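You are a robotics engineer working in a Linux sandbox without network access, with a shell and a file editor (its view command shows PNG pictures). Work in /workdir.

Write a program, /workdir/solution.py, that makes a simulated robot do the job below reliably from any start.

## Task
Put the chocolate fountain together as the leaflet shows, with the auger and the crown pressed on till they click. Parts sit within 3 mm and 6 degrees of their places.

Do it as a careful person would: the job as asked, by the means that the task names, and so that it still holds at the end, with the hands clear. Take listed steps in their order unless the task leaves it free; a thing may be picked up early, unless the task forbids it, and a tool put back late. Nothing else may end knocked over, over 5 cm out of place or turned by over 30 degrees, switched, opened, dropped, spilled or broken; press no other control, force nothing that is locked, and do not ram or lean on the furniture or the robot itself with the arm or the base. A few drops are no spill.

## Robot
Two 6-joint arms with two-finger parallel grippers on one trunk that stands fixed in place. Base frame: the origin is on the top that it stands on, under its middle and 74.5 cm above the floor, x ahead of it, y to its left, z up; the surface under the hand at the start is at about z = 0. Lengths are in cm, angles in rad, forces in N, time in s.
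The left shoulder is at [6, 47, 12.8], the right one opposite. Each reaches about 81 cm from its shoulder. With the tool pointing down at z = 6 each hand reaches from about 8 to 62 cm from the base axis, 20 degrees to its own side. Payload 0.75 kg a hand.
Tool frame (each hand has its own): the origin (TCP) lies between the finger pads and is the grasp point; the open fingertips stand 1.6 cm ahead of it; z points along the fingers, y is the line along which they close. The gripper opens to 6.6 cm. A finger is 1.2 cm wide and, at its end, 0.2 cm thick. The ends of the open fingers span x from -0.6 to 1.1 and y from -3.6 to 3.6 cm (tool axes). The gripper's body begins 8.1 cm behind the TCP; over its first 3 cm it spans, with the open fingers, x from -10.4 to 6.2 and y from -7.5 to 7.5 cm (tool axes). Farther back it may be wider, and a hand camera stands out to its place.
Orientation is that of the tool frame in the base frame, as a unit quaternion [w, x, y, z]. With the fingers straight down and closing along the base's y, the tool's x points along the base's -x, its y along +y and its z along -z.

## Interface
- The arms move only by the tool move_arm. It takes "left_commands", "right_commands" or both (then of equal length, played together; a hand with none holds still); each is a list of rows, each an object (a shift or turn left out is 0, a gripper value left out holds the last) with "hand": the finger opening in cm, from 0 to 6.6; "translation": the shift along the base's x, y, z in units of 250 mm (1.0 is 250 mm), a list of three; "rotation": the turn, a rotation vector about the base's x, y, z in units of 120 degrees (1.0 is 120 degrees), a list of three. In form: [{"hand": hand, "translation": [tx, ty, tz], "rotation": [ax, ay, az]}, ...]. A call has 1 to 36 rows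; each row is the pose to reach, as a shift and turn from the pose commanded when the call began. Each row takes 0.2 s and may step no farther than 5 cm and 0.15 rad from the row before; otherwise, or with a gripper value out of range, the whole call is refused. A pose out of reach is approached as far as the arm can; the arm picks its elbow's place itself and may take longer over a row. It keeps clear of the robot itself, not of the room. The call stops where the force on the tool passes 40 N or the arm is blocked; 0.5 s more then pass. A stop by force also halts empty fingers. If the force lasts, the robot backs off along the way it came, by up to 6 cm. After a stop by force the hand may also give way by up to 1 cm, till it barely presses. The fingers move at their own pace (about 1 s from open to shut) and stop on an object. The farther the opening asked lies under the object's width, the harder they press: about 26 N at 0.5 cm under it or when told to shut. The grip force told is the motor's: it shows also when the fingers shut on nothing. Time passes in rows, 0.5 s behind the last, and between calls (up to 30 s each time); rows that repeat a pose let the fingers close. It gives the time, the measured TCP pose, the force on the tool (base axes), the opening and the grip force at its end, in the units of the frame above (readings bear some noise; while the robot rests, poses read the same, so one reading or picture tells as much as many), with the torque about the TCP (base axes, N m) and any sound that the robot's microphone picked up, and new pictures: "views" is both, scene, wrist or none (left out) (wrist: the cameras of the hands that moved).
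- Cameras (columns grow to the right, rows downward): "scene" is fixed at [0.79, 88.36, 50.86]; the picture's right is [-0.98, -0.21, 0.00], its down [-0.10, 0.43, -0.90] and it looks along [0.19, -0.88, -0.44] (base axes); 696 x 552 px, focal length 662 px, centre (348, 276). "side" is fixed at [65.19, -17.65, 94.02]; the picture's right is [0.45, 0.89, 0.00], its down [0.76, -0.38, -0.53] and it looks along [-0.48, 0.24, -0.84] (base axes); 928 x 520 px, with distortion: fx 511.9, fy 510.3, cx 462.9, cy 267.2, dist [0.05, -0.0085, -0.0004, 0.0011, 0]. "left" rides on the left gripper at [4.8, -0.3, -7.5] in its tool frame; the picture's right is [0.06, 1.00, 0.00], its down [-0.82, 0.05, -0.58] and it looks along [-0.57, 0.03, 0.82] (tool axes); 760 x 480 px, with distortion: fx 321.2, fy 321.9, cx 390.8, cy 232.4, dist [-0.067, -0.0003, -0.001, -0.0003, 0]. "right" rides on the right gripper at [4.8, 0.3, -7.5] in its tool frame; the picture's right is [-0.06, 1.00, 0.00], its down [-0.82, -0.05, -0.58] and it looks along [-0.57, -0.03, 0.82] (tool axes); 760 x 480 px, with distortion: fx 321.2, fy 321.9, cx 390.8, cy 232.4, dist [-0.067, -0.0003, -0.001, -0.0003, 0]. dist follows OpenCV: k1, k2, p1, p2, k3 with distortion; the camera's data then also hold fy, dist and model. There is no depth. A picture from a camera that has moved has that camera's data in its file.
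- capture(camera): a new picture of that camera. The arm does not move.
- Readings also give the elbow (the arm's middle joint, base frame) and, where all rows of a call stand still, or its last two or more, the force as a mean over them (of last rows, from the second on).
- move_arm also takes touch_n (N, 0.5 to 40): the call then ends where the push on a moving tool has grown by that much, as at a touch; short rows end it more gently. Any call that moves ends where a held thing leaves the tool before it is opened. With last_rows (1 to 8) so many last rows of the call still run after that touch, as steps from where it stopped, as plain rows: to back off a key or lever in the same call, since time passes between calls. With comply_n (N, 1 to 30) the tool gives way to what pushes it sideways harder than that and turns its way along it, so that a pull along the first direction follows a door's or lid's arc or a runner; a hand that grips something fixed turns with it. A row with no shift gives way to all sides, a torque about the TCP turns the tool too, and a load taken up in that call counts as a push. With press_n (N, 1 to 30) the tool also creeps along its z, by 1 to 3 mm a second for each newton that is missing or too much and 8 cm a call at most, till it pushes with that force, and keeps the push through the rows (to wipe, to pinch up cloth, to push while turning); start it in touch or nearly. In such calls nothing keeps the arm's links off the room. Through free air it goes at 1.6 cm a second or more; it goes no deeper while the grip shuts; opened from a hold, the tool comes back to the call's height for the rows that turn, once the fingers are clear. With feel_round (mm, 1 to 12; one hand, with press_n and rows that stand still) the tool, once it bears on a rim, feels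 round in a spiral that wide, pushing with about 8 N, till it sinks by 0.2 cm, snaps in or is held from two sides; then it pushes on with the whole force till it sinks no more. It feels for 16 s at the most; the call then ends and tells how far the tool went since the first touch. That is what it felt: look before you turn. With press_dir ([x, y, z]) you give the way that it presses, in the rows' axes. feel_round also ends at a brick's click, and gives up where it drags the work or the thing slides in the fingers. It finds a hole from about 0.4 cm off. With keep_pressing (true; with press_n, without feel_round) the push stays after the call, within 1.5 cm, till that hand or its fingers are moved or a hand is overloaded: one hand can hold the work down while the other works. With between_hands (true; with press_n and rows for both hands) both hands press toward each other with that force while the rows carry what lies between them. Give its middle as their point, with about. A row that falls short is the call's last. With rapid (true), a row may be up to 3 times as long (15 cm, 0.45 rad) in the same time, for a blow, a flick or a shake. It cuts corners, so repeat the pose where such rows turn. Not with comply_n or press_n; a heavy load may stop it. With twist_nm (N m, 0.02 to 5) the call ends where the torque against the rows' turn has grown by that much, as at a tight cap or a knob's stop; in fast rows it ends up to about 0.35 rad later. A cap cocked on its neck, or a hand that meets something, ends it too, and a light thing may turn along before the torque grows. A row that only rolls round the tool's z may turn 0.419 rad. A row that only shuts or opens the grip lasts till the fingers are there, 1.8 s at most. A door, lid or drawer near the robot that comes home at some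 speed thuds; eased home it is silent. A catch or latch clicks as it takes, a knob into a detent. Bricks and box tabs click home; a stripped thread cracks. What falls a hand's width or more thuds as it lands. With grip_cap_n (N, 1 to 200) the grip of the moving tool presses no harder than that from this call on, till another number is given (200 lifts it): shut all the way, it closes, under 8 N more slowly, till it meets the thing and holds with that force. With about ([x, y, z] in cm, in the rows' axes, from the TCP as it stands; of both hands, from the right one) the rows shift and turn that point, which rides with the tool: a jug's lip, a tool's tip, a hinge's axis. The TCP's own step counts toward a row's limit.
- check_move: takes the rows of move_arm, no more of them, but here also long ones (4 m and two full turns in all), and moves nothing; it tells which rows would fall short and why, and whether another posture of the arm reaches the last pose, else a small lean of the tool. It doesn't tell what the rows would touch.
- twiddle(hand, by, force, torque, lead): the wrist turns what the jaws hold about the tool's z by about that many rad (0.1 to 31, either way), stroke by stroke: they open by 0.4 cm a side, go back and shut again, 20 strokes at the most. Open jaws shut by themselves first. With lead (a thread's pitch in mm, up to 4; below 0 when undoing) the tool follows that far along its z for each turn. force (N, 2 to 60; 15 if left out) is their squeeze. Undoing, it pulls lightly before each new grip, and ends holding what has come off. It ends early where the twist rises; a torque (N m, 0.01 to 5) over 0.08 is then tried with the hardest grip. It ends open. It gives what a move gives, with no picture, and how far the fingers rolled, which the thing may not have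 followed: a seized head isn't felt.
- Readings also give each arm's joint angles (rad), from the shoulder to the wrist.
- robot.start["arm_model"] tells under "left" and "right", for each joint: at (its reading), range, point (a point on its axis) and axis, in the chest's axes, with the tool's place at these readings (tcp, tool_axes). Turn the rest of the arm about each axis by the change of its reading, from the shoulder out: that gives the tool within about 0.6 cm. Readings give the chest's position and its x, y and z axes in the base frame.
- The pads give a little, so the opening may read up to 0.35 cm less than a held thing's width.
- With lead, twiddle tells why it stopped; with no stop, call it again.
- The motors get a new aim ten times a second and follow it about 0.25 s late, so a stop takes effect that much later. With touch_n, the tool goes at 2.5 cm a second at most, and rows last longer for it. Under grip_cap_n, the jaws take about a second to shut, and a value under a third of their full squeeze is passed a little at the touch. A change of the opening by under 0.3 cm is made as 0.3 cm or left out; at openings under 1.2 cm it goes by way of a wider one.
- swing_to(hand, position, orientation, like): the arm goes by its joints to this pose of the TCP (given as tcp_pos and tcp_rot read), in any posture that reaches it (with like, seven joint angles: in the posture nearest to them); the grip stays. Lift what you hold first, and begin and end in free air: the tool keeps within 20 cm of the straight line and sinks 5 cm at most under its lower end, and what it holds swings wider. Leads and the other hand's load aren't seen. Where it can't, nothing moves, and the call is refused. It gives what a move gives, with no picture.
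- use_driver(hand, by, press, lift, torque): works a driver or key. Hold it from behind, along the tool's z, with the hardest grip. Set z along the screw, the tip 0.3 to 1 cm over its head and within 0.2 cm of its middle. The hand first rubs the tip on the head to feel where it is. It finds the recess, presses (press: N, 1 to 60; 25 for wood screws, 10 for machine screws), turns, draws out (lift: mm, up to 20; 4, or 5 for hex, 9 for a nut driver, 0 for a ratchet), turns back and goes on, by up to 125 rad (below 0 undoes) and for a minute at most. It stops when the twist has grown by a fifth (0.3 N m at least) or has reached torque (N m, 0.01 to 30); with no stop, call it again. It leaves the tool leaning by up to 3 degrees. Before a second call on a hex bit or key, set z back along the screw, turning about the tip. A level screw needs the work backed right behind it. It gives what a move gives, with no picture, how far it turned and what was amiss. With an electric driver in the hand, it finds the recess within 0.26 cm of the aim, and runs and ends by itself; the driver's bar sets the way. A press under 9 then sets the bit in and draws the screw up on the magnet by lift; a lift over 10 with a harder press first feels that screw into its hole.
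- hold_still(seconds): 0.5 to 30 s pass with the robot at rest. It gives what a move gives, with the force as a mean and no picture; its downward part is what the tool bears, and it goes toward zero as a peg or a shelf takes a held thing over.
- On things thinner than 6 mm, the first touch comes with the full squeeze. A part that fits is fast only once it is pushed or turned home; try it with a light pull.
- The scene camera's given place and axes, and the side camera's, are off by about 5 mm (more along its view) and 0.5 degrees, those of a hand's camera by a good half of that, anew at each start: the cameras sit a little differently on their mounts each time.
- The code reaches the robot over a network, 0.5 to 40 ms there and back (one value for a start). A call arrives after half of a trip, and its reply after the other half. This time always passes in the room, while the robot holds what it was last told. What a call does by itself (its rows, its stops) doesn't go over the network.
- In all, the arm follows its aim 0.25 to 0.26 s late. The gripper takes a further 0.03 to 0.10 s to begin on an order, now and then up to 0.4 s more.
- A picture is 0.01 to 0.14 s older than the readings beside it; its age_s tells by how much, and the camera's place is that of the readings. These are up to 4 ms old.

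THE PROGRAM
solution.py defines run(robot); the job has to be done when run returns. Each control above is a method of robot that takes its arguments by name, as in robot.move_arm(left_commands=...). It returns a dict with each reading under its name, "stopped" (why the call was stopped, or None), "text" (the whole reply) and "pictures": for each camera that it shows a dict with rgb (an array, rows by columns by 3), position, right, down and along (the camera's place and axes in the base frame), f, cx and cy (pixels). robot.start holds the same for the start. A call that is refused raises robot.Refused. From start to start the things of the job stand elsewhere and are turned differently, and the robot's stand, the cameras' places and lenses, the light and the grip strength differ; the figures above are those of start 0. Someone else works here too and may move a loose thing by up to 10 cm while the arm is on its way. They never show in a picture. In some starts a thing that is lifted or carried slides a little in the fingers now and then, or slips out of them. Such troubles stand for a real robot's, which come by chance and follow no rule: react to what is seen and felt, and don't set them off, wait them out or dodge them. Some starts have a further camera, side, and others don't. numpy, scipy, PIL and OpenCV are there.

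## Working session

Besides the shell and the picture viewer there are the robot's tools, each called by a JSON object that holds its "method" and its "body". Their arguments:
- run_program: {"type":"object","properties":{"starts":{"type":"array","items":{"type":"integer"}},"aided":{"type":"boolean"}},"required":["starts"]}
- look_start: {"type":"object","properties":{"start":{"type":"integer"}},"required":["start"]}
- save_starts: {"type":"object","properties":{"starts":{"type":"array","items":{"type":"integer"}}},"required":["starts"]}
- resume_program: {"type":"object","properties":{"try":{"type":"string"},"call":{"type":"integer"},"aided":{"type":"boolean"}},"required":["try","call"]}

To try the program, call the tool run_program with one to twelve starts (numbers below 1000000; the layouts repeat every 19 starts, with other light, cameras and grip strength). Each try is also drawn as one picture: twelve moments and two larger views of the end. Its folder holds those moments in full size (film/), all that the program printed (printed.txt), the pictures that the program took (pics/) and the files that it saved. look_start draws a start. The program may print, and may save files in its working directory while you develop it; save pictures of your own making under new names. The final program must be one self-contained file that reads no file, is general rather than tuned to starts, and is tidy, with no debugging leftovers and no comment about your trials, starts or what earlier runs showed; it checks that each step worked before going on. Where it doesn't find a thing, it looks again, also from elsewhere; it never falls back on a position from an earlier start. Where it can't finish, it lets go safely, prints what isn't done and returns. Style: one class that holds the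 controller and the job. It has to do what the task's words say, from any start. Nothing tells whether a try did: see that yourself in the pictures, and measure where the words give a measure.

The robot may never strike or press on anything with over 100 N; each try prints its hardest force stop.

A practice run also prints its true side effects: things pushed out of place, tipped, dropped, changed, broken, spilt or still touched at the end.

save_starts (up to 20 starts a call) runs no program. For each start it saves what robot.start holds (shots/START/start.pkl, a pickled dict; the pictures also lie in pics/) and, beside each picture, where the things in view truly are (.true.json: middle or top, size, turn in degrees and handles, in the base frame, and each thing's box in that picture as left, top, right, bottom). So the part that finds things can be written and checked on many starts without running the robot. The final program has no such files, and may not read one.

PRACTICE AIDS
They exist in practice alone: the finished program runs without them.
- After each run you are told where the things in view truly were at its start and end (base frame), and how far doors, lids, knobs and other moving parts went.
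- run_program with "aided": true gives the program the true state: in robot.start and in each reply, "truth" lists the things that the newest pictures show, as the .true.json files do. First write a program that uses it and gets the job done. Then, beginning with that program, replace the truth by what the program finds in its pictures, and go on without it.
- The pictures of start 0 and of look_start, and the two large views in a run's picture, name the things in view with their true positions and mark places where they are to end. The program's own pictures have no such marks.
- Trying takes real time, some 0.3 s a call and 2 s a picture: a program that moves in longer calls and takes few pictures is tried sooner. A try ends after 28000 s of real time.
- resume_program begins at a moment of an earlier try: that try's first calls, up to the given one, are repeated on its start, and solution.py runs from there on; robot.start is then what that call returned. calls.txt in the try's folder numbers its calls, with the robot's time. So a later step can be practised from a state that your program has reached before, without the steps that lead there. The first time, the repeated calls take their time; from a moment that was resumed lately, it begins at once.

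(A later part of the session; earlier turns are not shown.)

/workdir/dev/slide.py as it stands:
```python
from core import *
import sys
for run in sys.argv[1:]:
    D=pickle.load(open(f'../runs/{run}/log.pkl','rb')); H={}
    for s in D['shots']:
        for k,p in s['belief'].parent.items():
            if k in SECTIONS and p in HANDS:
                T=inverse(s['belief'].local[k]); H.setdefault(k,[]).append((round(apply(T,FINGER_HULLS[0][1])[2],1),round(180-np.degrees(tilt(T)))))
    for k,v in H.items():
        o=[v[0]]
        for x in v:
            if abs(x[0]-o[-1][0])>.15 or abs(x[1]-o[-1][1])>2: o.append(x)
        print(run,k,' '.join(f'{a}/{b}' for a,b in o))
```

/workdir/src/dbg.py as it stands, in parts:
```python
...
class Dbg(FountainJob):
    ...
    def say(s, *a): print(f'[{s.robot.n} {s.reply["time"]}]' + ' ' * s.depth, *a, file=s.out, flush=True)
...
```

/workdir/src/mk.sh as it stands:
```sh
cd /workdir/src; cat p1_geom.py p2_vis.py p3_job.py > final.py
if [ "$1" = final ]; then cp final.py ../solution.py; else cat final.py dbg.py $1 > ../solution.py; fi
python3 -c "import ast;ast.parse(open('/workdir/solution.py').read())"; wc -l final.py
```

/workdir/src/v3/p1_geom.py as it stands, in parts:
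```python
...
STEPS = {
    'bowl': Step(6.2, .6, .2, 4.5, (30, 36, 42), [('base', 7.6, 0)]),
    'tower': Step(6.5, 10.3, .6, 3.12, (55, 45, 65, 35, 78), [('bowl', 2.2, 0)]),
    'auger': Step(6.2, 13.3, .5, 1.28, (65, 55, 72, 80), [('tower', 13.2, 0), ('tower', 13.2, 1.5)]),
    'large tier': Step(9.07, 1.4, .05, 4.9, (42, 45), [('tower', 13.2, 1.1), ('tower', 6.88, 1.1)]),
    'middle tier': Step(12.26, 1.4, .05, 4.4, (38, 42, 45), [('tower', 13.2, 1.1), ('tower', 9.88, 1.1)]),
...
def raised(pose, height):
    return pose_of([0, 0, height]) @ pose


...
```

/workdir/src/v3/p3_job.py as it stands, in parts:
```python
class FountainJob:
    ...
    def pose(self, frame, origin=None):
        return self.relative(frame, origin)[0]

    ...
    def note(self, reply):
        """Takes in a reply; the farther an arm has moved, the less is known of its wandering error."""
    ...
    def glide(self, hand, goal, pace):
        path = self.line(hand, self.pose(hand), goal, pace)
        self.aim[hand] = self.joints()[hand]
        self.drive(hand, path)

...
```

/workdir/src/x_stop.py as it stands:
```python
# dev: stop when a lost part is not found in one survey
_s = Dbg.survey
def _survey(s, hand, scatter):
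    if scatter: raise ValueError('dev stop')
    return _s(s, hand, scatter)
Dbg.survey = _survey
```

View /workdir/runs/017_start110/film.png

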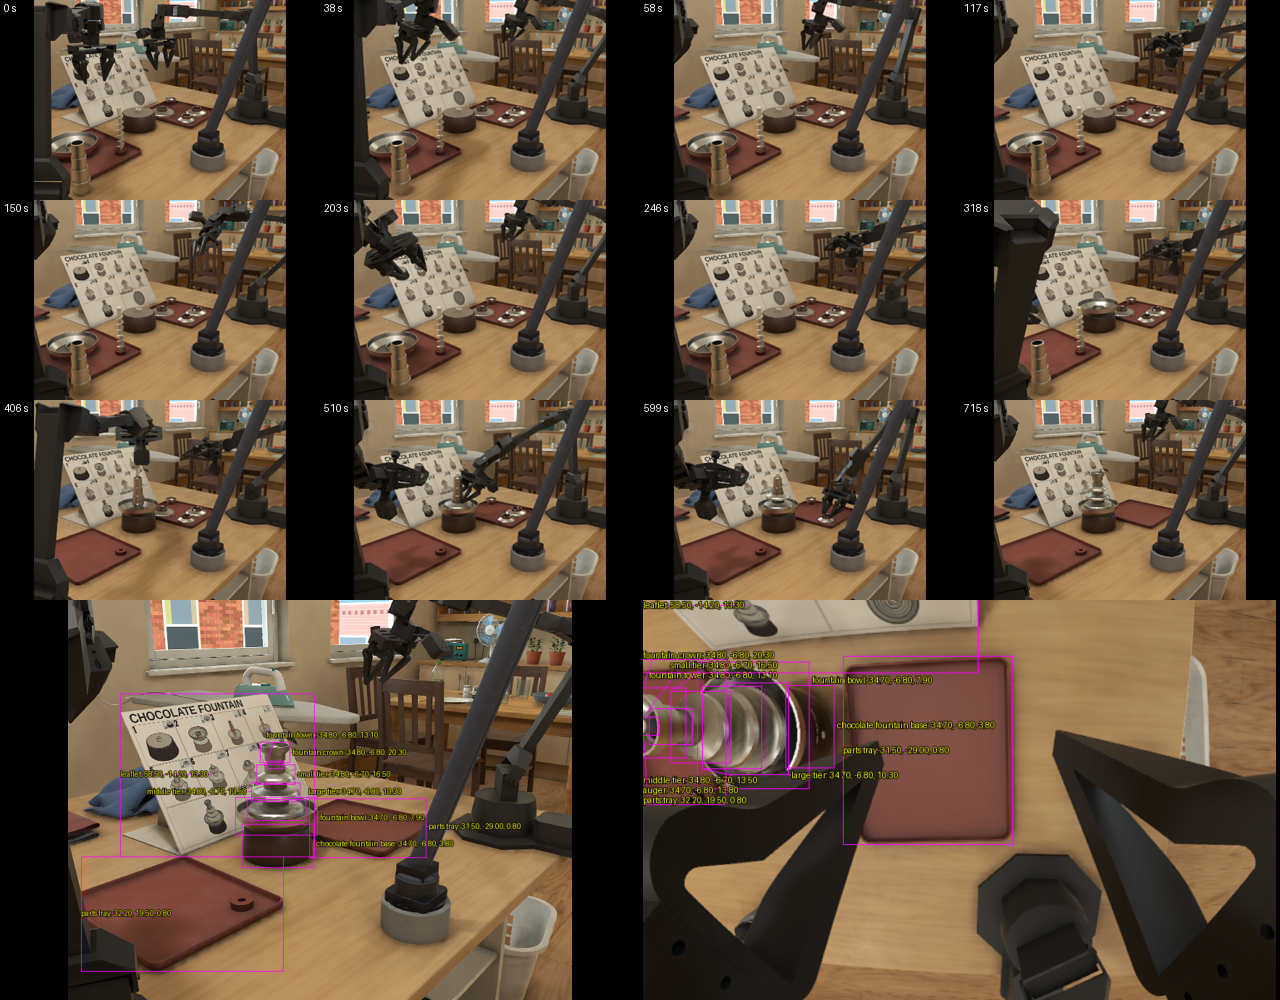

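```bash
cd /workdir/src; sh mk.sh x_stop.py
```

```text
1044 final.py
```

{"method": "run_program", "body": {"starts": [200,201,202,203,204,205,206,207,208,209,210,211], "aided": true}}

```text
start 200: the program ran to its end; ended at 582 s after 336 calls; force stops 0; side effects: none; picture: runs/018_start200/film.png
truly, at the start (base frame, cm): chocolate fountain base middle [26.2, 4.4, 3.8], turned -89.0 degrees; fountain bowl middle [31.0, 28.5, 2.1], turned -90.0 degrees; fountain tower middle [4.0, 30.4, 6.6], turned -50.0 degrees; large tier middle [32.7, -15.4, 1.7], turned -6.0 degrees; middle tier middle [20.2, -26.0, 1.7], turned -91.0 degrees; small tier middle [19.7, -14.5, 1.7], turned -91.0 degrees; auger middle [18.5, 19.5, 8.0], turned -90.0 degrees; fountain crown middle [33.1, -30.0, 1.8], turned -178.0 degrees; parts tray middle [27.0, 26.5, 0.8], turned -90.0 degrees; leaflet middle [52.5, 3.0, 13.3], turned -90.0 degrees; parts tray middle [27.1, -20.6, 0.8], turned -91.0 degrees
truly, at the end (base frame, cm): chocolate fountain base middle [26.2, 4.4, 3.8], turned -89.0 degrees; fountain bowl middle [26.2, 4.4, 7.9], turned -110.0 degrees; fountain tower middle [26.2, 4.4, 13.1], turned -59.0 degrees; large tier middle [26.1, 4.4, 10.3], turned -38.0 degrees; middle tier middle [26.2, 4.4, 13.5], turned -68.0 degrees; small tier middle [26.2, 4.4, 16.5], turned -107.0 degrees; auger middle [26.2, 4.4, 13.8], turned -94.0 degrees; fountain crown middle [26.2, 4.4, 20.3], turned -129.0 degrees; parts tray middle [27.0, 26.5, 0.8], turned -90.0 degrees; parts tray middle [27.1, -20.6, 0.8], turned -91.0 degrees
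The fountain is put together.
calls 336 pics 148 time 582.3 cpu 148

start 201: the program ran to its end; ended at 552 s after 321 calls; force stops 0; side effects: none; picture: runs/018_start201/film.png
truly, at the start (base frame, cm): chocolate fountain base middle [26.8, 4.4, 3.8], turned -102.0 degrees; fountain bowl middle [36.0, 28.5, 2.1], turned -90.0 degrees; fountain tower middle [10.2, 25.7, 6.6], turned -151.0 degrees; large tier middle [35.7, -14.3, 1.7], turned -79.0 degrees; middle tier middle [25.1, -26.6, 1.7], turned -79.0 degrees; small tier middle [22.4, -14.0, 1.7], turned -34.0 degrees; auger middle [23.5, 19.5, 8.0], turned -90.0 degrees; fountain crown middle [38.4, -28.2, 1.8], turned -169.0 degrees; parts tray middle [30.7, -19.9, 0.8], turned -79.0 degrees; parts tray middle [32.0, 26.5, 0.8], turned -90.0 degrees; leaflet middle [57.5, 3.0, 13.3], turned -90.0 degrees
truly, at the end (base frame, cm): chocolate fountain base middle [26.8, 4.4, 3.8], turned -102.0 degrees; fountain bowl middle [26.8, 4.4, 7.9], turned -130.0 degrees; fountain tower middle [26.8, 4.4, 13.1], turned -163.0 degrees; large tier middle [26.7, 4.4, 10.3], turned -53.0 degrees; middle tier middle [26.7, 4.5, 13.5], turned -70.0 degrees; small tier middle [26.7, 4.5, 16.5], turned -43.0 degrees; auger middle [26.8, 4.4, 13.8], turned -94.0 degrees; fountain crown middle [26.8, 4.4, 20.3], turned -114.0 degrees; parts tray middle [32.0, 26.5, 0.8], turned -90.0 degrees; parts tray middle [30.7, -19.9, 0.8], turned -79.0 degrees
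The fountain is put together.
calls 321 pics 140 time 552.4 cpu 147

start 202: the program ran to its end; ended at 925 s after 451 calls; force stops 0; side effects: none; picture: runs/018_start202/film.png
truly, at the start (base frame, cm): chocolate fountain base middle [26.3, 2.5, 3.8], turned -6.0 degrees; fountain bowl middle [36.0, 28.5, 2.1], turned -90.0 degrees; fountain tower middle [9.1, 29.4, 6.6], turned 127.0 degrees; large tier middle [37.5, -14.5, 1.7], turned -89.0 degrees; middle tier middle [24.8, -24.6, 1.7], turned -89.0 degrees; small tier middle [22.0, -13.6, 1.7], turned -100.0 degrees; auger middle [23.5, 19.5, 8.0], turned -90.0 degrees; fountain crown middle [37.0, -27.4, 1.8], turned -72.0 degrees; parts tray middle [32.0, 26.5, 0.8], turned -90.0 degrees; parts tray middle [31.5, -19.0, 0.8], turned -89.0 degrees; leaflet middle [57.2, 1.3, 13.3], turned -92.0 degrees
truly, at the end (base frame, cm): chocolate fountain base middle [26.3, 2.5, 3.8], turned -6.0 degrees; fountain bowl middle [26.3, 2.5, 7.9], turned -138.0 degrees; fountain tower middle [26.4, 2.5, 13.1], turned 95.0 degrees; large tier middle [26.4, 2.5, 10.3], turned -74.0 degrees; middle tier middle [26.4, 2.5, 13.5], turned -57.0 degrees; small tier middle [26.3, 2.5, 16.5], turned -116.0 degrees; auger middle [26.3, 2.5, 13.8], turned -103.0 degrees; fountain crown middle [26.4, 2.5, 20.3], turned -58.0 degrees; parts tray middle [32.0, 26.5, 0.8], turned -90.0 degrees; parts tray middle [31.5, -19.0, 0.8], turned -89.0 degrees
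Setback: the left arm was stopped: stopped in row 4 (left hand): the held thing left the tool; the commanded pose is now the measured one
Setback: the left arm was stopped: stopped in row 9 (left hand): the held thing left the tool; the commanded pose is now the measured one
Setback: the large tier has moved
The fountain is put together.
calls 451 pics 179 time 925.0 cpu 193

start 203: the program ran to its end; ended at 601 s after 343 calls; force stops 0; side effects: none; picture: runs/018_start203/film.png
truly, at the start (base frame, cm): chocolate fountain base middle [25.8, 1.3, 3.8], turned -91.0 degrees; fountain bowl middle [33.8, 33.3, 2.1], turned -79.0 degrees; fountain tower middle [21.6, 30.6, 7.0], turned 104.0 degrees; large tier middle [38.0, -16.0, 1.7], turned -90.0 degrees; middle tier middle [25.2, -26.0, 1.7], turned -90.0 degrees; small tier middle [24.5, -14.5, 1.7], turned -90.0 degrees; auger middle [23.2, 22.1, 8.0], turned -79.0 degrees; fountain crown middle [36.3, -30.2, 1.8], turned 102.0 degrees; parts tray middle [32.0, -20.5, 0.8], turned -90.0 degrees; leaflet middle [57.5, 3.0, 13.3], turned -90.0 degrees; parts tray middle [30.3, 30.5, 0.8], turned -79.0 degrees
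truly, at the end (base frame, cm): chocolate fountain base middle [25.8, 1.3, 3.8], turned -91.0 degrees; fountain bowl middle [25.8, 1.3, 7.9], turned -95.0 degrees; fountain tower middle [25.8, 1.3, 13.1], turned 72.0 degrees; large tier middle [25.8, 1.4, 10.3], turned -59.0 degrees; middle tier middle [25.9, 1.4, 13.5], turned -84.0 degrees; small tier middle [25.8, 1.4, 16.5], turned -67.0 degrees; auger middle [25.8, 1.3, 13.8], turned -98.0 degrees; fountain crown middle [25.8, 1.3, 20.3], turned 124.0 degrees; parts tray middle [30.3, 30.6, 0.8], turned -79.0 degrees; parts tray middle [32.0, -20.6, 0.8], turned -90.0 degrees
The fountain is put together.
calls 343 pics 148 time 601.0 cpu 150

start 204: the program ran to its end; ended at 756 s after 404 calls; force stops 0; side effects: none; picture: runs/018_start204/film.png
truly, at the start (base frame, cm): chocolate fountain base middle [31.1, 3.1, 3.8], turned -143.0 degrees; fountain bowl middle [34.8, 29.1, 2.1], turned -92.0 degrees; fountain tower middle [19.9, 37.1, 7.0], turned 113.0 degrees; large tier middle [38.2, -16.2, 1.7], turned -89.0 degrees; middle tier middle [25.6, -26.5, 1.7], turned -89.0 degrees; small tier middle [24.6, -15.0, 1.7], turned -89.0 degrees; auger middle [22.0, 20.5, 8.0], turned -92.0 degrees; fountain crown middle [41.6, -28.8, 1.8], turned -110.0 degrees; parts tray middle [30.7, 27.2, 0.8], turned -92.0 degrees; parts tray middle [32.3, -20.9, 0.8], turned -89.0 degrees; leaflet middle [57.5, 1.7, 13.3], turned -90.0 degrees
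truly, at the end (base frame, cm): chocolate fountain base middle [31.1, 3.1, 3.8], turned -143.0 degrees; fountain bowl middle [31.0, 3.0, 7.9], turned -116.0 degrees; fountain tower middle [31.0, 3.1, 13.1], turned 124.0 degrees; large tier middle [31.1, 3.0, 10.3], turned -79.0 degrees; middle tier middle [31.0, 3.1, 13.5], turned -87.0 degrees; small tier middle [31.1, 3.1, 16.5], turned -73.0 degrees; auger middle [31.1, 3.1, 13.8], turned -94.0 degrees; fountain crown middle [31.0, 3.1, 20.3], turned -86.0 degrees; parts tray middle [30.8, 27.2, 0.8], turned -92.0 degrees; parts tray middle [32.3, -20.9, 0.8], turned -89.0 degrees
Setback: the left arm was stopped: stopped in row 4 (left hand): the held thing left the tool; the commanded pose is now the measured one
The fountain is put together.
calls 404 pics 164 time 755.6 cpu 169

start 205: the program ran to its end; ended at 573 s after 334 calls; force stops 0; side effects: none; picture: runs/018_start205/film.png
truly, at the start (base frame, cm): chocolate fountain base middle [34.7, -6.8, 3.8], turned 8.0 degrees; fountain bowl middle [36.2, 21.4, 2.1], turned -91.0 degrees; fountain tower middle [17.0, 31.7, 6.6], turned 70.0 degrees; large tier middle [37.2, -24.2, 1.7], turned -87.0 degrees; middle tier middle [25.4, -33.7, 1.7], turned -174.0 degrees; small tier middle [23.7, -23.4, 1.7], turned -87.0 degrees; auger middle [23.5, 12.7, 8.0], turned -91.0 degrees; fountain crown middle [42.2, -37.1, 1.8], turned -119.0 degrees; parts tray middle [32.2, 19.5, 0.8], turned -91.0 degrees; leaflet middle [58.5, -14.2, 13.3], turned -87.0 degrees; parts tray middle [31.5, -29.0, 0.8], turned -87.0 degrees
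truly, at the end (base frame, cm): chocolate fountain base middle [34.7, -6.8, 3.8], turned 8.0 degrees; fountain bowl middle [34.7, -6.8, 7.9], turned -91.0 degrees; fountain tower middle [34.7, -6.7, 13.1], turned 101.0 degrees; large tier middle [34.6, -6.8, 10.3], turned -79.0 degrees; middle tier middle [34.7, -6.7, 13.5], turned -165.0 degrees; small tier middle [34.7, -6.8, 16.5], turned -96.0 degrees; auger middle [34.7, -6.8, 13.8], turned -89.0 degrees; fountain crown middle [34.7, -6.7, 20.3], turned -61.0 degrees; parts tray middle [31.6, -28.7, 0.8], turned -86.0 degrees; parts tray middle [32.2, 19.5, 0.8], turned -91.0 degrees; leaflet middle [58.5, -14.2, 13.3], turned -87.0 degrees
The fountain is put together.
calls 334 pics 142 time 573.3 cpu 144

start 206: the program ran to its end; ended at 755 s after 421 calls; force stops 0; side effects: none; picture: runs/018_start206/film.png
truly, at the start (base frame, cm): chocolate fountain base middle [34.3, 4.0, 3.8], turned -13.0 degrees; fountain bowl middle [36.0, 28.5, 2.1], turned -90.0 degrees; fountain tower middle [10.6, 34.1, 6.6], turned -77.0 degrees; large tier middle [36.8, -16.1, 1.7], turned -86.0 degrees; middle tier middle [24.8, -27.0, 1.7], turned -86.0 degrees; small tier middle [21.2, -15.6, 1.7], turned -89.0 degrees; auger middle [23.5, 19.5, 8.0], turned -90.0 degrees; fountain crown middle [38.5, -30.1, 1.8], turned -25.0 degrees; parts tray middle [32.0, 26.5, 0.8], turned -90.0 degrees; parts tray middle [31.1, -21.0, 0.8], turned -86.0 degrees; leaflet middle [57.5, 3.0, 13.3], turned -90.0 degrees
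truly, at the end (base frame, cm): chocolate fountain base middle [34.4, 4.0, 3.8], turned -13.0 degrees; fountain bowl middle [34.4, 4.0, 7.9], turned -106.0 degrees; fountain tower middle [34.5, 4.0, 13.1], turned -125.0 degrees; large tier middle [34.4, 4.0, 10.3], turned -83.0 degrees; middle tier middle [34.5, 4.1, 13.5], turned -61.0 degrees; small tier middle [34.5, 4.0, 16.5], turned -111.0 degrees; auger middle [34.4, 4.0, 13.8], turned -78.0 degrees; fountain crown middle [34.5, 4.0, 20.3], turned 23.0 degrees; parts tray middle [32.0, 26.5, 0.8], turned -90.0 degrees; parts tray middle [31.1, -21.1, 0.8], turned -86.0 degrees
Setback: the left arm was stopped: stopped in row 4 (left hand): the held thing left the tool; the commanded pose is now the measured one
The fountain is put together.
calls 421 pics 174 time 754.7 cpu 170

start 207: the program ran to its end; ended at 622 s after 346 calls; force stops 0; side effects: none; picture: runs/018_start207/film.png
truly, at the start (base frame, cm): chocolate fountain base middle [20.9, -1.9, 3.8], turned 127.0 degrees; fountain bowl middle [28.8, 24.6, 2.1], turned -88.0 degrees; fountain tower middle [13.5, 29.3, 7.0], turned -124.0 degrees; large tier middle [34.0, -23.5, 1.7], turned 85.0 degrees; middle tier middle [20.2, -31.0, 1.7], turned -90.0 degrees; small tier middle [19.5, -19.5, 1.7], turned -90.0 degrees; auger middle [16.6, 15.2, 8.0], turned -88.0 degrees; fountain crown middle [36.1, -34.3, 1.8], turned -168.0 degrees; parts tray middle [24.9, 22.5, 0.8], turned -88.0 degrees; leaflet middle [52.5, -2.0, 13.3], turned -90.0 degrees; parts tray middle [27.0, -25.5, 0.8], turned -90.0 degrees
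truly, at the end (base frame, cm): chocolate fountain base middle [20.9, -1.9, 3.8], turned 127.0 degrees; fountain bowl middle [20.9, -1.9, 7.9], turned -119.0 degrees; fountain tower middle [20.9, -1.9, 13.1], turned -165.0 degrees; large tier middle [20.9, -1.9, 10.3], turned 125.0 degrees; middle tier middle [20.9, -1.9, 13.5], turned -88.0 degrees; small tier middle [21.0, -1.9, 16.5], turned -100.0 degrees; auger middle [20.9, -1.9, 13.8], turned -101.0 degrees; fountain crown middle [20.9, -1.9, 20.3], turned -141.0 degrees; parts tray middle [27.0, -25.5, 0.8], turned -90.0 degrees; parts tray middle [24.9, 22.5, 0.8], turned -88.0 degrees
Setback: the large tier has moved
The fountain is put together.
calls 346 pics 143 time 621.9 cpu 152

start 208: the program ran to its end; ended at 750 s after 402 calls; force stops 0; side effects: none; picture: runs/018_start208/film.png
truly, at the start (base frame, cm): chocolate fountain base middle [24.2, 3.1, 3.8], turned 166.0 degrees; fountain bowl middle [28.5, 30.2, 2.1], turned 92.0 degrees; fountain tower middle [8.8, 26.9, 6.6], turned 8.0 degrees; large tier middle [30.3, -17.8, 1.7], turned -78.0 degrees; middle tier middle [19.9, -30.3, 1.7], turned -78.0 degrees; small tier middle [16.8, -19.2, 1.7], turned -78.0 degrees; auger middle [18.5, 19.5, 8.0], turned -90.0 degrees; fountain crown middle [33.2, -29.0, 1.8], turned -78.0 degrees; parts tray middle [27.0, 26.5, 0.8], turned -90.0 degrees; leaflet middle [52.5, 3.0, 13.3], turned -90.0 degrees; parts tray middle [25.4, -23.5, 0.8], turned -78.0 degrees
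truly, at the end (base frame, cm): chocolate fountain base middle [24.2, 3.1, 3.8], turned 166.0 degrees; fountain bowl middle [24.2, 3.0, 7.9], turned 69.0 degrees; fountain tower middle [24.2, 3.0, 13.1], turned 0.0 degrees; large tier middle [24.2, 3.1, 10.3], turned -14.0 degrees; middle tier middle [24.1, 3.1, 13.5], turned -37.0 degrees; small tier middle [24.2, 3.1, 16.5], turned -86.0 degrees; auger middle [24.2, 3.1, 13.8], turned -85.0 degrees; fountain crown middle [24.2, 3.0, 20.3], turned -41.0 degrees; parts tray middle [27.0, 26.6, 0.8], turned -90.0 degrees; parts tray middle [25.4, -23.5, 0.8], turned -78.0 degrees; leaflet middle [52.5, 3.0, 13.3], turned -90.0 degrees
Setback: the crown is not seen where it should be
The fountain is put together.
calls 402 pics 171 time 750.3 cpu 167

start 209: the program ran to its end; ended at 912 s after 458 calls; force stops 0; side effects: none; picture: runs/018_start209/film.png
truly, at the start (base frame, cm): chocolate fountain base middle [33.7, 2.5, 3.8], turned -9.0 degrees; fountain bowl middle [32.4, 31.4, 2.1], turned -13.0 degrees; fountain tower middle [13.1, 28.5, 6.6], turned 48.0 degrees; large tier middle [38.4, -15.9, 1.7], turned -92.0 degrees; middle tier middle [25.3, -25.5, 1.7], turned -92.0 degrees; small tier middle [25.0, -14.0, 1.7], turned -92.0 degrees; auger middle [23.5, 19.5, 8.0], turned -90.0 degrees; fountain crown middle [39.5, -27.8, 1.8], turned 17.0 degrees; parts tray middle [32.3, -20.2, 0.8], turned -92.0 degrees; parts tray middle [32.0, 26.5, 0.8], turned -90.0 degrees; leaflet middle [57.5, 3.0, 13.3], turned -90.0 degrees
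truly, at the end (base frame, cm): chocolate fountain base middle [33.7, 2.5, 3.8], turned -9.0 degrees; fountain bowl middle [33.6, 2.5, 7.9], turned -28.0 degrees; fountain tower middle [33.7, 2.5, 13.1], turned 22.0 degrees; large tier middle [33.7, 2.5, 10.3], turned -77.0 degrees; middle tier middle [33.7, 2.5, 13.5], turned -88.0 degrees; small tier middle [33.6, 2.5, 16.5], turned -43.0 degrees; auger middle [33.7, 2.5, 13.8], turned -92.0 degrees; fountain crown middle [33.7, 2.5, 20.3], turned 61.0 degrees; parts tray middle [32.0, 26.5, 0.8], turned -90.0 degrees; parts tray middle [32.3, -20.2, 0.8], turned -92.0 degrees
Setback: the right arm was stopped: stopped in row 6 (right hand): the held thing left the tool; the commanded pose is now the measured one
Setback: the right arm was stopped: stopped in row 3 (right hand): the held thing left the tool; the commanded pose is now the measured one
The fountain is put together.
calls 458 pics 184 time 912.0 cpu 184

start 210: the program ran to its end; ended at 542 s after 321 calls; force stops 0; side effects: none; picture: runs/018_start210/film.png
truly, at the start (base frame, cm): chocolate fountain base middle [25.6, -7.1, 3.8], turned 28.0 degrees; fountain bowl middle [35.0, 19.9, 2.1], turned -91.0 degrees; fountain tower middle [22.7, 26.4, 7.0], turned -57.0 degrees; large tier middle [38.0, -26.0, 1.7], turned -90.0 degrees; middle tier middle [25.2, -36.0, 1.7], turned -90.0 degrees; small tier middle [24.5, -24.5, 1.7], turned -90.0 degrees; auger middle [22.3, 11.2, 8.0], turned -91.0 degrees; fountain crown middle [42.6, -37.2, 1.8], turned -132.0 degrees; parts tray middle [30.9, 18.0, 0.8], turned -91.0 degrees; parts tray middle [32.0, -30.5, 0.8], turned -90.0 degrees; leaflet middle [60.8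, -13.0, 13.3], turned -90.0 degrees
truly, at the end (base frame, cm): chocolate fountain base middle [25.6, -7.1, 3.8], turned 28.0 degrees; fountain bowl middle [25.6, -7.1, 7.9], turned -107.0 degrees; fountain tower middle [25.7, -7.1, 13.1], turned -82.0 degrees; large tier middle [25.7, -7.0, 10.3], turned -75.0 degrees; middle tier middle [25.6, -7.1, 13.5], turned -40.0 degrees; small tier middle [25.7, -7.0, 16.5], turned -66.0 degrees; auger middle [25.6, -7.1, 13.8], turned -101.0 degrees; fountain crown middle [25.7, -7.1, 20.3], turned -68.0 degrees; parts tray middle [32.0, -30.5, 0.8], turned -90.0 degrees; parts tray middle [30.9, 18.0, 0.8], turned -91.0 degrees; leaflet middle [60.8, -13.0, 13.3], turned -90.0 degrees
The fountain is put together.
calls 321 pics 138 time 542.0 cpu 146

start 211: the program ran to its end; ended at 561 s after 335 calls; force stops 0; side effects: none; picture: runs/018_start211/film.png
truly, at the start (base frame, cm): chocolate fountain base middle [23.4, 2.8, 3.8], turned 27.0 degrees; fountain bowl middle [37.5, 27.6, 2.1], turned 176.0 degrees; fountain tower middle [21.9, 35.3, 7.0], turned 176.0 degrees; large tier middle [38.0, -16.0, 1.7], turned -90.0 degrees; middle tier middle [25.2, -26.0, 1.7], turned -90.0 degrees; small tier middle [26.4, -13.4, 1.7], turned 95.0 degrees; auger middle [23.5, 19.5, 8.0], turned -90.0 degrees; fountain crown middle [39.9, -30.0, 1.8], turned -71.0 degrees; parts tray middle [32.0, 26.5, 0.8], turned -90.0 degrees; parts tray middle [32.0, -20.5, 0.8], turned -90.0 degrees; leaflet middle [57.8, 4.5, 13.3], turned -90.0 degrees
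truly, at the end (base frame, cm): chocolate fountain base middle [23.4, 2.8, 3.8], turned 27.0 degrees; fountain bowl middle [23.5, 2.7, 7.9], turned 118.0 degrees; fountain tower middle [23.5, 2.8, 13.1], turned 104.0 degrees; large tier middle [23.5, 2.8, 10.3], turned -63.0 degrees; middle tier middle [23.5, 2.8, 13.5], turned -79.0 degrees; small tier middle [23.5, 2.8, 16.5], turned 88.0 degrees; auger middle [23.4, 2.8, 13.8], turned -105.0 degrees; fountain crown middle [23.5, 2.8, 20.3], turned -37.0 degrees; parts tray middle [32.0, 26.5, 0.8], turned -90.0 degrees; parts tray middle [32.0, -20.5, 0.8], turned -90.0 degrees
The fountain is put together.
calls 335 pics 146 time 561.2 cpu 152
```

```bash
cd /workdir; for s in 202 204 206 209; do echo $s; grep -E -A1 "TEXT stopped" runs/018_start$s/log.txt | grep " mv " | cut -c1-60;  grep -E "IDENT" runs/018_start$s/log.txt | grep -v "^\[3[0-3] " | cut -c1-170; done; cd dev; python3 slide.py $(ls ../runs | grep -E "^018") | awk '{ if (NF>4 || (NF==4 && $3!="tier")) print }' | grep -v auger; grep -E ">> (pick|carry)|TEXT" ../runs/018_start201/log.txt
```

```text
202
[49 140.2]   mv l 29 [35.69 28.78 11.9 ] off [-0. -0. -0.] d
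[90 253.4]  IDENT bowl [36.05 28.63  0.36] tilt [-0.  -0.1] ERR [-0.06 -0.08 -0.04] true z 0.4 tilt 0 0.35487654496650445 [36.1, 28.7, 2.1] 15.2s
[142 399.6]  IDENT bowl [35.88 28.5   0.38] tilt [-0.  -0.1] ERR [-0.02 -0.2  -0.02] true z 0.4 tilt 0 0.3587880514473394 [35.9, 28.7, 2.1] 14.5s
204
[86 195.9]   mv l 44 [19.99 38.09 21.15] off [-0. -0. -0.] d
[128 318.4]  IDENT tower [20.15 37.46  0.34] tilt [0.1 0.1] ERR [-0.04  0.27 -0.06] true z 0.4 tilt 0 0.2353141706915338 [20.2, 37.2, 7.0] 12.5s
206
[82 198.7]   mv l 42 [10.33 33.84 20.66] off [-0. -0. -0.] d
[123 318.1]  IDENT tower [10.5  33.87 -0.14] tilt [-0.1  0. ] ERR [ 0.09 -0.03 -0.14] true z 0.0 tilt 0 0.2362567031110607 [10.4, 33.9, 6.6] 12.9s
209
[222 391.0]   mv r 34 [ 24.96 -26.36  16.3 ] off [-0. -0. -0
[327 620.2]   mv r 29 [ 24.75 -14.61  10.5 ] off [-0. -0. -0
[264 518.6]  IDENT middle tier [ 24.61 -26.42   0.37] tilt [ 0.1 -0.1] ERR [-0.49 -0.02 -0.08] true z 0.4 tilt 0 0.2837677874260672 [25.1, -26.4, 1.7] 10.2s
[370 748.7]  IDENT small tier [ 25.16 -12.85   0.37] tilt [ 0.1 -0. ] ERR [-0.53 -0.05 -0.08] true z 0.4 tilt 0 0.29680699097136654 [25.7, -12.8, 1.7] 10.2s
018_start201 tower 10.4/55 10.6/55 10.8/55 11.0/55 11.2/55
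018_start201 small tier 1.4/38 1.7/38 1.9/37
018_start202 bowl 0.6/30 0.4/30 0.6/30
018_start202 crown 0.8/38 0.6/38
018_start204 tower 10.3/55 10.6/55 10.8/55
018_start205 bowl 0.6/30 0.3/29 0.6/30
018_start205 large tier 1.5/42 1.5/48
018_start205 middle tier 1.4/38 1.2/38 1.4/38
018_start205 small tier 1.5/38 1.3/38
018_start206 tower 10.3/44 10.5/45 10.7/44
018_start206 small tier 1.5/38 1.7/37
018_start207 middle tier 1.5/38 1.7/38
018_start207 small tier 1.4/38 1.6/36
018_start208 small tier 1.6/39 1.5/36
018_start209 tower 10.2/55 10.4/55
018_start210 middle tier 1.5/38 1.5/42
018_start211 bowl 0.4/30 0.2/30 0.4/30
018_start211 large tier 1.6/42 2.1/45 1.7/42 1.9/43 1.7/43
018_start211 middle tier 1.5/39 1.7/39 1.5/39
[36 120.7]  >> pick bowl
[44 133.6]  >> carry bowl
[64 156.1]  >> pick tower
[74 176.3]  >> carry tower
[94 201.2]  >> pick auger
[104 229.9]  >> carry auger
[145 277.8]   TEXT heard: snap
[151 292.6]  >> pick large tier
[162 321.4]  >> carry large tier
[194 353.0]  >> pick middle tier
[206 383.4]  >> carry middle tier
[233 412.8]  >> pick small tier
[241 430.0]  >> carry small tier
[261 452.6]  >> pick crown
[272 481.2]  >> carry crown
[309 522.6]   TEXT heard: snap
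```

```bash
cd /workdir/src; cat > x_drop.py <<'EOF'
# dev: let go of one part on purpose
_c = Dbg.carry
def _carry(s, name, put):
    if name == DROP and not getattr(s, 'dropped', 0):
        s.dropped = 1; hand = put.hand; rng = np.random.default_rng(int(abs(s.robot.start['left_tcp_pos'][0] * 100 + s.robot.start['right_tcp_pos'][1] * 1000)))
        h = rng.choice([3, 6, 10]); s.glide(hand, raised(s.pose(hand), h), 2); s.say('DROP', h)
        s.note(s.robot.move_arm(**{hand + '_commands': [{'hand': STEPS[name].width + .5}] * 4}))
        del s.belief.parent[name]
        raise RuntimeError('dev drop')
    return _c(s, name, put)
Dbg.carry = _carry
DROP = 'auger'
EOF
sh mk.sh "x_stop.py x_drop.py"
```

```text
1044 final.py
```

{"method": "run_program", "body": {"starts": [0,1,2,3,4,10,13,17], "aided": true}}

```text
start 0: the program ran to its end; ended at 711 s after 386 calls; force stops 0; side effects: none; picture: runs/019_start0/film.png
truly, at the start (base frame, cm): chocolate fountain base middle [33.7, 2.5, 3.8], turned -9.0 degrees; fountain bowl middle [32.4, 31.4, 2.1], turned -13.0 degrees; fountain tower middle [13.1, 28.5, 6.6], turned 48.0 degrees; large tier middle [38.4, -15.9, 1.7], turned -92.0 degrees; middle tier middle [25.3, -25.5, 1.7], turned -92.0 degrees; small tier middle [25.0, -14.0, 1.7], turned -92.0 degrees; auger middle [23.5, 19.5, 8.0], turned -90.0 degrees; fountain crown middle [39.5, -27.8, 1.8], turned 17.0 degrees; parts tray middle [32.3, -20.2, 0.8], turned -92.0 degrees; parts tray middle [32.0, 26.5, 0.8], turned -90.0 degrees; leaflet middle [57.5, 3.0, 13.3], turned -90.0 degrees
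truly, at the end (base frame, cm): chocolate fountain base middle [33.7, 2.5, 3.8], turned -9.0 degrees; fountain bowl middle [33.7, 2.5, 7.9], turned -25.0 degrees; fountain tower middle [33.8, 2.5, 13.1], turned 23.0 degrees; large tier middle [33.7, 2.6, 10.3], turned -76.0 degrees; middle tier middle [33.8, 2.6, 13.5], turned -92.0 degrees; small tier middle [33.7, 2.5, 16.5], turned -109.0 degrees; auger middle [33.7, 2.5, 13.8], turned -47.0 degrees; fountain crown middle [33.8, 2.5, 20.3], turned 62.0 degrees; parts tray middle [32.0, 26.5, 0.8], turned -90.0 degrees; parts tray middle [32.3, -20.2, 0.8], turned -92.0 degrees
Setback: dev drop
The fountain is put together.
calls 386 pics 161 time 711.0 cpu 179

start 1: the program ran to its end; ended at 376 s after 154 calls; force stops 0; side effects: none; picture: runs/019_start1/film.png
truly, at the start (base frame, cm): chocolate fountain base middle [25.6, -7.1, 3.8], turned 28.0 degrees; fountain bowl middle [35.0, 19.9, 2.1], turned -91.0 degrees; fountain tower middle [22.7, 26.4, 7.0], turned -57.0 degrees; large tier middle [38.0, -26.0, 1.7], turned -90.0 degrees; middle tier middle [25.2, -36.0, 1.7], turned -90.0 degrees; small tier middle [24.5, -24.5, 1.7], turned -90.0 degrees; auger middle [22.3, 11.2, 8.0], turned -91.0 degrees; fountain crown middle [42.6, -37.2, 1.8], turned -132.0 degrees; parts tray middle [32.0, -30.5, 0.8], turned -90.0 degrees; parts tray middle [30.9, 18.0, 0.8], turned -91.0 degrees; leaflet middle [60.8, -13.0, 13.3], turned -90.0 degrees
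truly, at the end (base frame, cm): chocolate fountain base middle [25.6, -7.1, 3.8], turned 28.0 degrees; fountain bowl middle [25.6, -7.1, 7.9], turned -107.0 degrees; fountain tower middle [25.6, -7.1, 13.1], turned -82.0 degrees; large tier middle [38.0, -26.0, 1.7], turned -90.0 degrees; middle tier middle [25.2, -36.0, 1.7], turned -90.0 degrees; small tier middle [24.5, -24.5, 1.7], turned -90.0 degrees; auger middle [8.5, 11.2, 1.2], turned 93.0 degrees; fountain crown middle [42.6, -37.2, 1.8], turned -132.0 degrees; parts tray middle [32.0, -30.5, 0.8], turned -90.0 degrees; parts tray middle [31.0, 18.0, 0.8], turned -91.0 degrees
Setback: dev drop
t_part
    self.find()
    ~~~~~~~~~^^
  File "solution.py", line 633, in find
    for shot in (shot for hand in HANDS for shot in self.survey(hand, scatter)):
                ^^^^^^^^^^^^^^^^^^^^^^^^^^^^^^^^^^^^^^^^^^^^^^^^^^^^^^^^^^^^^^^
  File "solution.py", line 633, in <genexpr>
    for shot in (shot for hand in HANDS for shot in self.survey(hand, scatter)):
                                                    ~~~~~~~~~~~^^^^^^^^^^^^^^^
  File "solution.py", line 1126, in _survey
    if scatter: raise ValueError('dev stop')
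                ^^^^^^^^^^^^^^^^^^^^^^^^^^^^
ValueError: dev stop

calls 154 pics 59 time 375.9 cpu 125

start 2: the program ran to its end; ended at 525 s after 211 calls; force stops 0; side effects: none; picture: runs/019_start2/film.png
truly, at the start (base frame, cm): chocolate fountain base middle [23.4, 2.8, 3.8], turned 27.0 degrees; fountain bowl middle [37.5, 27.6, 2.1], turned 176.0 degrees; fountain tower middle [21.9, 35.3, 7.0], turned 176.0 degrees; large tier middle [38.0, -16.0, 1.7], turned -90.0 degrees; middle tier middle [25.2, -26.0, 1.7], turned -90.0 degrees; small tier middle [26.4, -13.4, 1.7], turned 95.0 degrees; auger middle [23.5, 19.5, 8.0], turned -90.0 degrees; fountain crown middle [39.9, -30.0, 1.8], turned -71.0 degrees; parts tray middle [32.0, -20.5, 0.8], turned -90.0 degrees; leaflet middle [57.8, 4.5, 13.3], turned -90.0 degrees; parts tray middle [32.0, 26.5, 0.8], turned -90.0 degrees
truly, at the end (base frame, cm): chocolate fountain base middle [23.4, 2.8, 3.8], turned 27.0 degrees; fountain bowl middle [23.5, 2.7, 7.9], turned 116.0 degrees; fountain tower middle [23.5, 2.7, 13.1], turned 96.0 degrees; large tier middle [38.0, -16.0, 1.7], turned -90.0 degrees; middle tier middle [25.2, -26.0, 1.7], turned -90.0 degrees; small tier middle [26.4, -13.4, 1.7], turned 95.0 degrees; auger middle [22.8, 21.2, 7.8], turned -103.0 degrees; fountain crown middle [39.9, -30.0, 1.8], turned -71.0 degrees; parts tray middle [32.0, -20.5, 0.8], turned -90.0 degrees; parts tray middle [32.0, 26.5, 0.8], turned -90.0 degrees
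Setback: the left arm was stopped: stopped in row 5 (left hand): the held thing left the tool; the commanded pose is now the measured one
Setback: dev drop
t_part
    self.find()
    ~~~~~~~~~^^
  File "solution.py", line 633, in find
    for shot in (shot for hand in HANDS for shot in self.survey(hand, scatter)):
                ^^^^^^^^^^^^^^^^^^^^^^^^^^^^^^^^^^^^^^^^^^^^^^^^^^^^^^^^^^^^^^^
  File "solution.py", line 633, in <genexpr>
    for shot in (shot for hand in HANDS for shot in self.survey(hand, scatter)):
                                                    ~~~~~~~~~~~^^^^^^^^^^^^^^^
  File "solution.py", line 1126, in _survey
    if scatter: raise ValueError('dev stop')
                ^^^^^^^^^^^^^^^^^^^^^^^^^^^^
ValueError: dev stop

calls 211 pics 77 time 525.0 cpu 152

start 3: the program ran to its end; ended at 374 s after 167 calls; force stops 0; side effects: none; picture: runs/019_start3/film.png
truly, at the start (base frame, cm): chocolate fountain base middle [33.3, 2.7, 3.8], turned 103.0 degrees; fountain bowl middle [35.7, 29.3, 2.1], turned -93.0 degrees; fountain tower middle [16.8, 38.1, 6.6], turned -109.0 degrees; large tier middle [38.2, -15.7, 1.7], turned -92.0 degrees; middle tier middle [25.1, -25.3, 1.7], turned -92.0 degrees; small tier middle [26.5, -14.1, 1.7], turned 0.0 degrees; auger middle [22.8, 21.0, 8.0], turned -93.0 degrees; fountain crown middle [42.4, -26.4, 1.8], turned 99.0 degrees; parts tray middle [31.6, 27.5, 0.8], turned -93.0 degrees; leaflet middle [57.5, 3.0, 13.3], turned -90.0 degrees; parts tray middle [32.0, -20.0, 0.8], turned -92.0 degrees
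truly, at the end (base frame, cm): chocolate fountain base middle [33.3, 2.7, 3.8], turned 103.0 degrees; fountain bowl middle [33.4, 2.7, 7.9], turned -109.0 degrees; fountain tower middle [33.3, 2.7, 13.1], turned -68.0 degrees; large tier middle [38.2, -15.7, 1.7], turned -92.0 degrees; middle tier middle [25.1, -25.3, 1.7], turned -92.0 degrees; small tier middle [26.5, -14.1, 1.7], turned 0.0 degrees; auger middle [33.9, 35.1, 1.6], turned 63.0 degrees; fountain crown middle [42.4, -26.4, 1.8], turned 99.0 degrees; parts tray middle [32.0, -20.0, 0.8], turned -92.0 degrees; parts tray middle [31.6, 27.5, 0.8], turned -93.0 degrees; leaflet middle [57.5, 3.0, 13.3], turned -90.0 degrees
Setback: dev drop
t_part
    self.find()
    ~~~~~~~~~^^
  File "solution.py", line 633, in find
    for shot in (shot for hand in HANDS for shot in self.survey(hand, scatter)):
                ^^^^^^^^^^^^^^^^^^^^^^^^^^^^^^^^^^^^^^^^^^^^^^^^^^^^^^^^^^^^^^^
  File "solution.py", line 633, in <genexpr>
    for shot in (shot for hand in HANDS for shot in self.survey(hand, scatter)):
                                                    ~~~~~~~~~~~^^^^^^^^^^^^^^^
  File "solution.py", line 1126, in _survey
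    if scatter: raise ValueError('dev stop')
                ^^^^^^^^^^^^^^^^^^^^^^^^^^^^
ValueError: dev stop

calls 167 pics 63 time 373.8 cpu 131

start 4: the program ran to its end; ended at 369 s after 160 calls; force stops 0; side effects: none; picture: runs/019_start4/film.png
truly, at the start (base frame, cm): chocolate fountain base middle [33.8, -6.8, 3.8], turned 99.0 degrees; fountain bowl middle [36.3, 17.9, 2.1], turned -91.0 degrees; fountain tower middle [11.8, 24.7, 6.6], turned -96.0 degrees; large tier middle [37.1, -27.6, 1.7], turned -85.0 degrees; middle tier middle [25.2, -38.6, 1.7], turned -85.0 degrees; small tier middle [23.6, -27.2, 1.7], turned -85.0 degrees; auger middle [23.7, 9.2, 8.0], turned -91.0 degrees; fountain crown middle [38.6, -39.0, 1.8], turned -85.0 degrees; parts tray middle [32.3, 16.0, 0.8], turned -91.0 degrees; parts tray middle [31.5, -32.6, 0.8], turned -85.0 degrees; leaflet middle [58.9, -15.3, 13.3], turned -89.0 degrees
truly, at the end (base frame, cm): chocolate fountain base middle [33.8, -6.8, 3.8], turned 99.0 degrees; fountain bowl middle [33.8, -6.7, 7.9], turned -108.0 degrees; fountain tower middle [33.8, -6.8, 13.1], turned -64.0 degrees; large tier middle [37.1, -27.6, 1.7], turned -85.0 degrees; middle tier middle [25.2, -38.6, 1.7], turned -85.0 degrees; small tier middle [23.6, -27.2, 1.7], turned -85.0 degrees; auger middle [32.2, 20.8, 1.5], turned -150.0 degrees; fountain crown middle [38.6, -39.0, 1.8], turned -85.0 degrees; parts tray middle [31.5, -32.6, 0.8], turned -85.0 degrees; parts tray middle [32.2, 16.0, 0.8], turned -91.0 degrees; leaflet middle [58.9, -15.3, 13.3], turned -89.0 degrees
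Setback: dev drop
t_part
    self.find()
    ~~~~~~~~~^^
  File "solution.py", line 633, in find
    for shot in (shot for hand in HANDS for shot in self.survey(hand, scatter)):
                ^^^^^^^^^^^^^^^^^^^^^^^^^^^^^^^^^^^^^^^^^^^^^^^^^^^^^^^^^^^^^^^
  File "solution.py", line 633, in <genexpr>
    for shot in (shot for hand in HANDS for shot in self.survey(hand, scatter)):
                                                    ~~~~~~~~~~~^^^^^^^^^^^^^^^
  File "solution.py", line 1126, in _survey
    if scatter: raise ValueError('dev stop')
                ^^^^^^^^^^^^^^^^^^^^^^^^^^^^
ValueError: dev stop

calls 160 pics 63 time 368.8 cpu 134

start 10: the program ran to its end; ended at 837 s after 304 calls; force stops 0; side effects: none; picture: runs/019_start10/film.png
truly, at the start (base frame, cm): chocolate fountain base middle [26.2, 4.4, 3.8], turned -89.0 degrees; fountain bowl middle [31.0, 28.5, 2.1], turned -90.0 degrees; fountain tower middle [4.0, 30.4, 6.6], turned -50.0 degrees; large tier middle [32.7, -15.4, 1.7], turned -6.0 degrees; middle tier middle [20.2, -26.0, 1.7], turned -91.0 degrees; small tier middle [19.7, -14.5, 1.7], turned -91.0 degrees; auger middle [18.5, 19.5, 8.0], turned -90.0 degrees; fountain crown middle [33.1, -30.0, 1.8], turned -178.0 degrees; leaflet middle [52.5, 3.0, 13.3], turned -90.0 degrees; parts tray middle [27.1, -20.6, 0.8], turned -91.0 degrees; parts tray middle [27.0, 26.5, 0.8], turned -90.0 degrees
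truly, at the end (base frame, cm): chocolate fountain base middle [26.2, 4.4, 3.8], turned -89.0 degrees; fountain bowl middle [26.2, 4.4, 7.9], turned -113.0 degrees; fountain tower middle [26.2, 4.4, 13.1], turned -58.0 degrees; large tier middle [32.7, -15.4, 1.7], turned -6.0 degrees; middle tier middle [20.2, -26.0, 1.7], turned -91.0 degrees; small tier middle [19.7, -14.5, 1.7], turned -91.0 degrees; auger middle [18.3, 21.4, 7.8], turned -83.0 degrees; fountain crown middle [33.1, -30.0, 1.8], turned -178.0 degrees; parts tray middle [27.0, 26.5, 0.8], turned -90.0 degrees; parts tray middle [27.1, -20.6, 0.8], turned -91.0 degrees
Setback: dev drop
Setback: the auger is not seen where it should be
Setback: the auger did not click home
Setback: the auger is not seen where it should be
Setback: the auger is not seen where it should be
Not done: auger, large tier, middle tier, small tier, crown
calls 304 pics 104 time 836.6 cpu 166

start 13: the program ran to its end; ended at 373 s after 152 calls; force stops 0; side effects: none; picture: runs/019_start13/film.png
truly, at the start (base frame, cm): chocolate fountain base middle [25.8, 1.3, 3.8], turned -91.0 degrees; fountain bowl middle [33.8, 33.3, 2.1], turned -79.0 degrees; fountain tower middle [21.6, 30.6, 7.0], turned 104.0 degrees; large tier middle [38.0, -16.0, 1.7], turned -90.0 degrees; middle tier middle [25.2, -26.0, 1.7], turned -90.0 degrees; small tier middle [24.5, -14.5, 1.7], turned -90.0 degrees; auger middle [23.2, 22.1, 8.0], turned -79.0 degrees; fountain crown middle [36.3, -30.2, 1.8], turned 102.0 degrees; parts tray middle [30.3, 30.5, 0.8], turned -79.0 degrees; parts tray middle [32.0, -20.5, 0.8], turned -90.0 degrees; leaflet middle [57.5, 3.0, 13.3], turned -90.0 degrees
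truly, at the end (base frame, cm): chocolate fountain base middle [25.8, 1.3, 3.8], turned -91.0 degrees; fountain bowl middle [25.8, 1.3, 7.9], turned -111.0 degrees; fountain tower middle [25.8, 1.3, 13.1], turned 73.0 degrees; large tier middle [38.0, -16.0, 1.7], turned -90.0 degrees; middle tier middle [25.2, -26.0, 1.7], turned -90.0 degrees; small tier middle [24.5, -14.5, 1.7], turned -90.0 degrees; auger middle [23.4, 28.5, 1.8], turned -80.0 degrees; fountain crown middle [36.3, -30.2, 1.8], turned 102.0 degrees; parts tray middle [32.0, -20.5, 0.8], turned -90.0 degrees; parts tray middle [30.2, 30.6, 0.8], turned -79.0 degrees
Setback: dev drop
t_part
    self.find()
    ~~~~~~~~~^^
  File "solution.py", line 633, in find
    for shot in (shot for hand in HANDS for shot in self.survey(hand, scatter)):
                ^^^^^^^^^^^^^^^^^^^^^^^^^^^^^^^^^^^^^^^^^^^^^^^^^^^^^^^^^^^^^^^
  File "solution.py", line 633, in <genexpr>
    for shot in (shot for hand in HANDS for shot in self.survey(hand, scatter)):
                                                    ~~~~~~~~~~~^^^^^^^^^^^^^^^
  File "solution.py", line 1126, in _survey
    if scatter: raise ValueError('dev stop')
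                ^^^^^^^^^^^^^^^^^^^^^^^^^^^^
ValueError: dev stop

calls 152 pics 57 time 372.9 cpu 125

start 17: the program ran to its end; ended at 779 s after 305 calls; force stops 0; side effects: none; picture: runs/019_start17/film.png
truly, at the start (base frame, cm): chocolate fountain base middle [20.9, -1.9, 3.8], turned 127.0 degrees; fountain bowl middle [28.8, 24.6, 2.1], turned -88.0 degrees; fountain tower middle [13.5, 29.3, 7.0], turned -124.0 degrees; large tier middle [34.0, -23.5, 1.7], turned 85.0 degrees; middle tier middle [20.2, -31.0, 1.7], turned -90.0 degrees; small tier middle [19.5, -19.5, 1.7], turned -90.0 degrees; auger middle [16.6, 15.2, 8.0], turned -88.0 degrees; fountain crown middle [36.1, -34.3, 1.8], turned -168.0 degrees; leaflet middle [52.5, -2.0, 13.3], turned -90.0 degrees; parts tray middle [24.9, 22.5, 0.8], turned -88.0 degrees; parts tray middle [27.0, -25.5, 0.8], turned -90.0 degrees
truly, at the end (base frame, cm): chocolate fountain base middle [20.9, -1.9, 3.8], turned 127.0 degrees; fountain bowl middle [20.9, -2.0, 7.9], turned -111.0 degrees; fountain tower middle [20.9, -2.0, 13.1], turned -99.0 degrees; large tier middle [34.0, -23.5, 1.7], turned 85.0 degrees; middle tier middle [20.2, -31.0, 1.7], turned -90.0 degrees; small tier middle [19.5, -19.5, 1.7], turned -90.0 degrees; auger middle [25.0, 14.3, 1.8], turned -95.0 degrees; fountain crown middle [36.1, -34.3, 1.8], turned -168.0 degrees; parts tray middle [27.0, -25.5, 0.8], turned -90.0 degrees; parts tray middle [24.8, 22.5, 0.8], turned -88.0 degrees
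Setback: dev drop
Setback: the auger did not click home
Setback: the auger did not click home
Setback: the auger is not seen where it should be
Setback: the auger is not seen where it should be
Not done: auger, large tier, middle tier, small tier, crown
calls 305 pics 98 time 778.8 cpu 154
```

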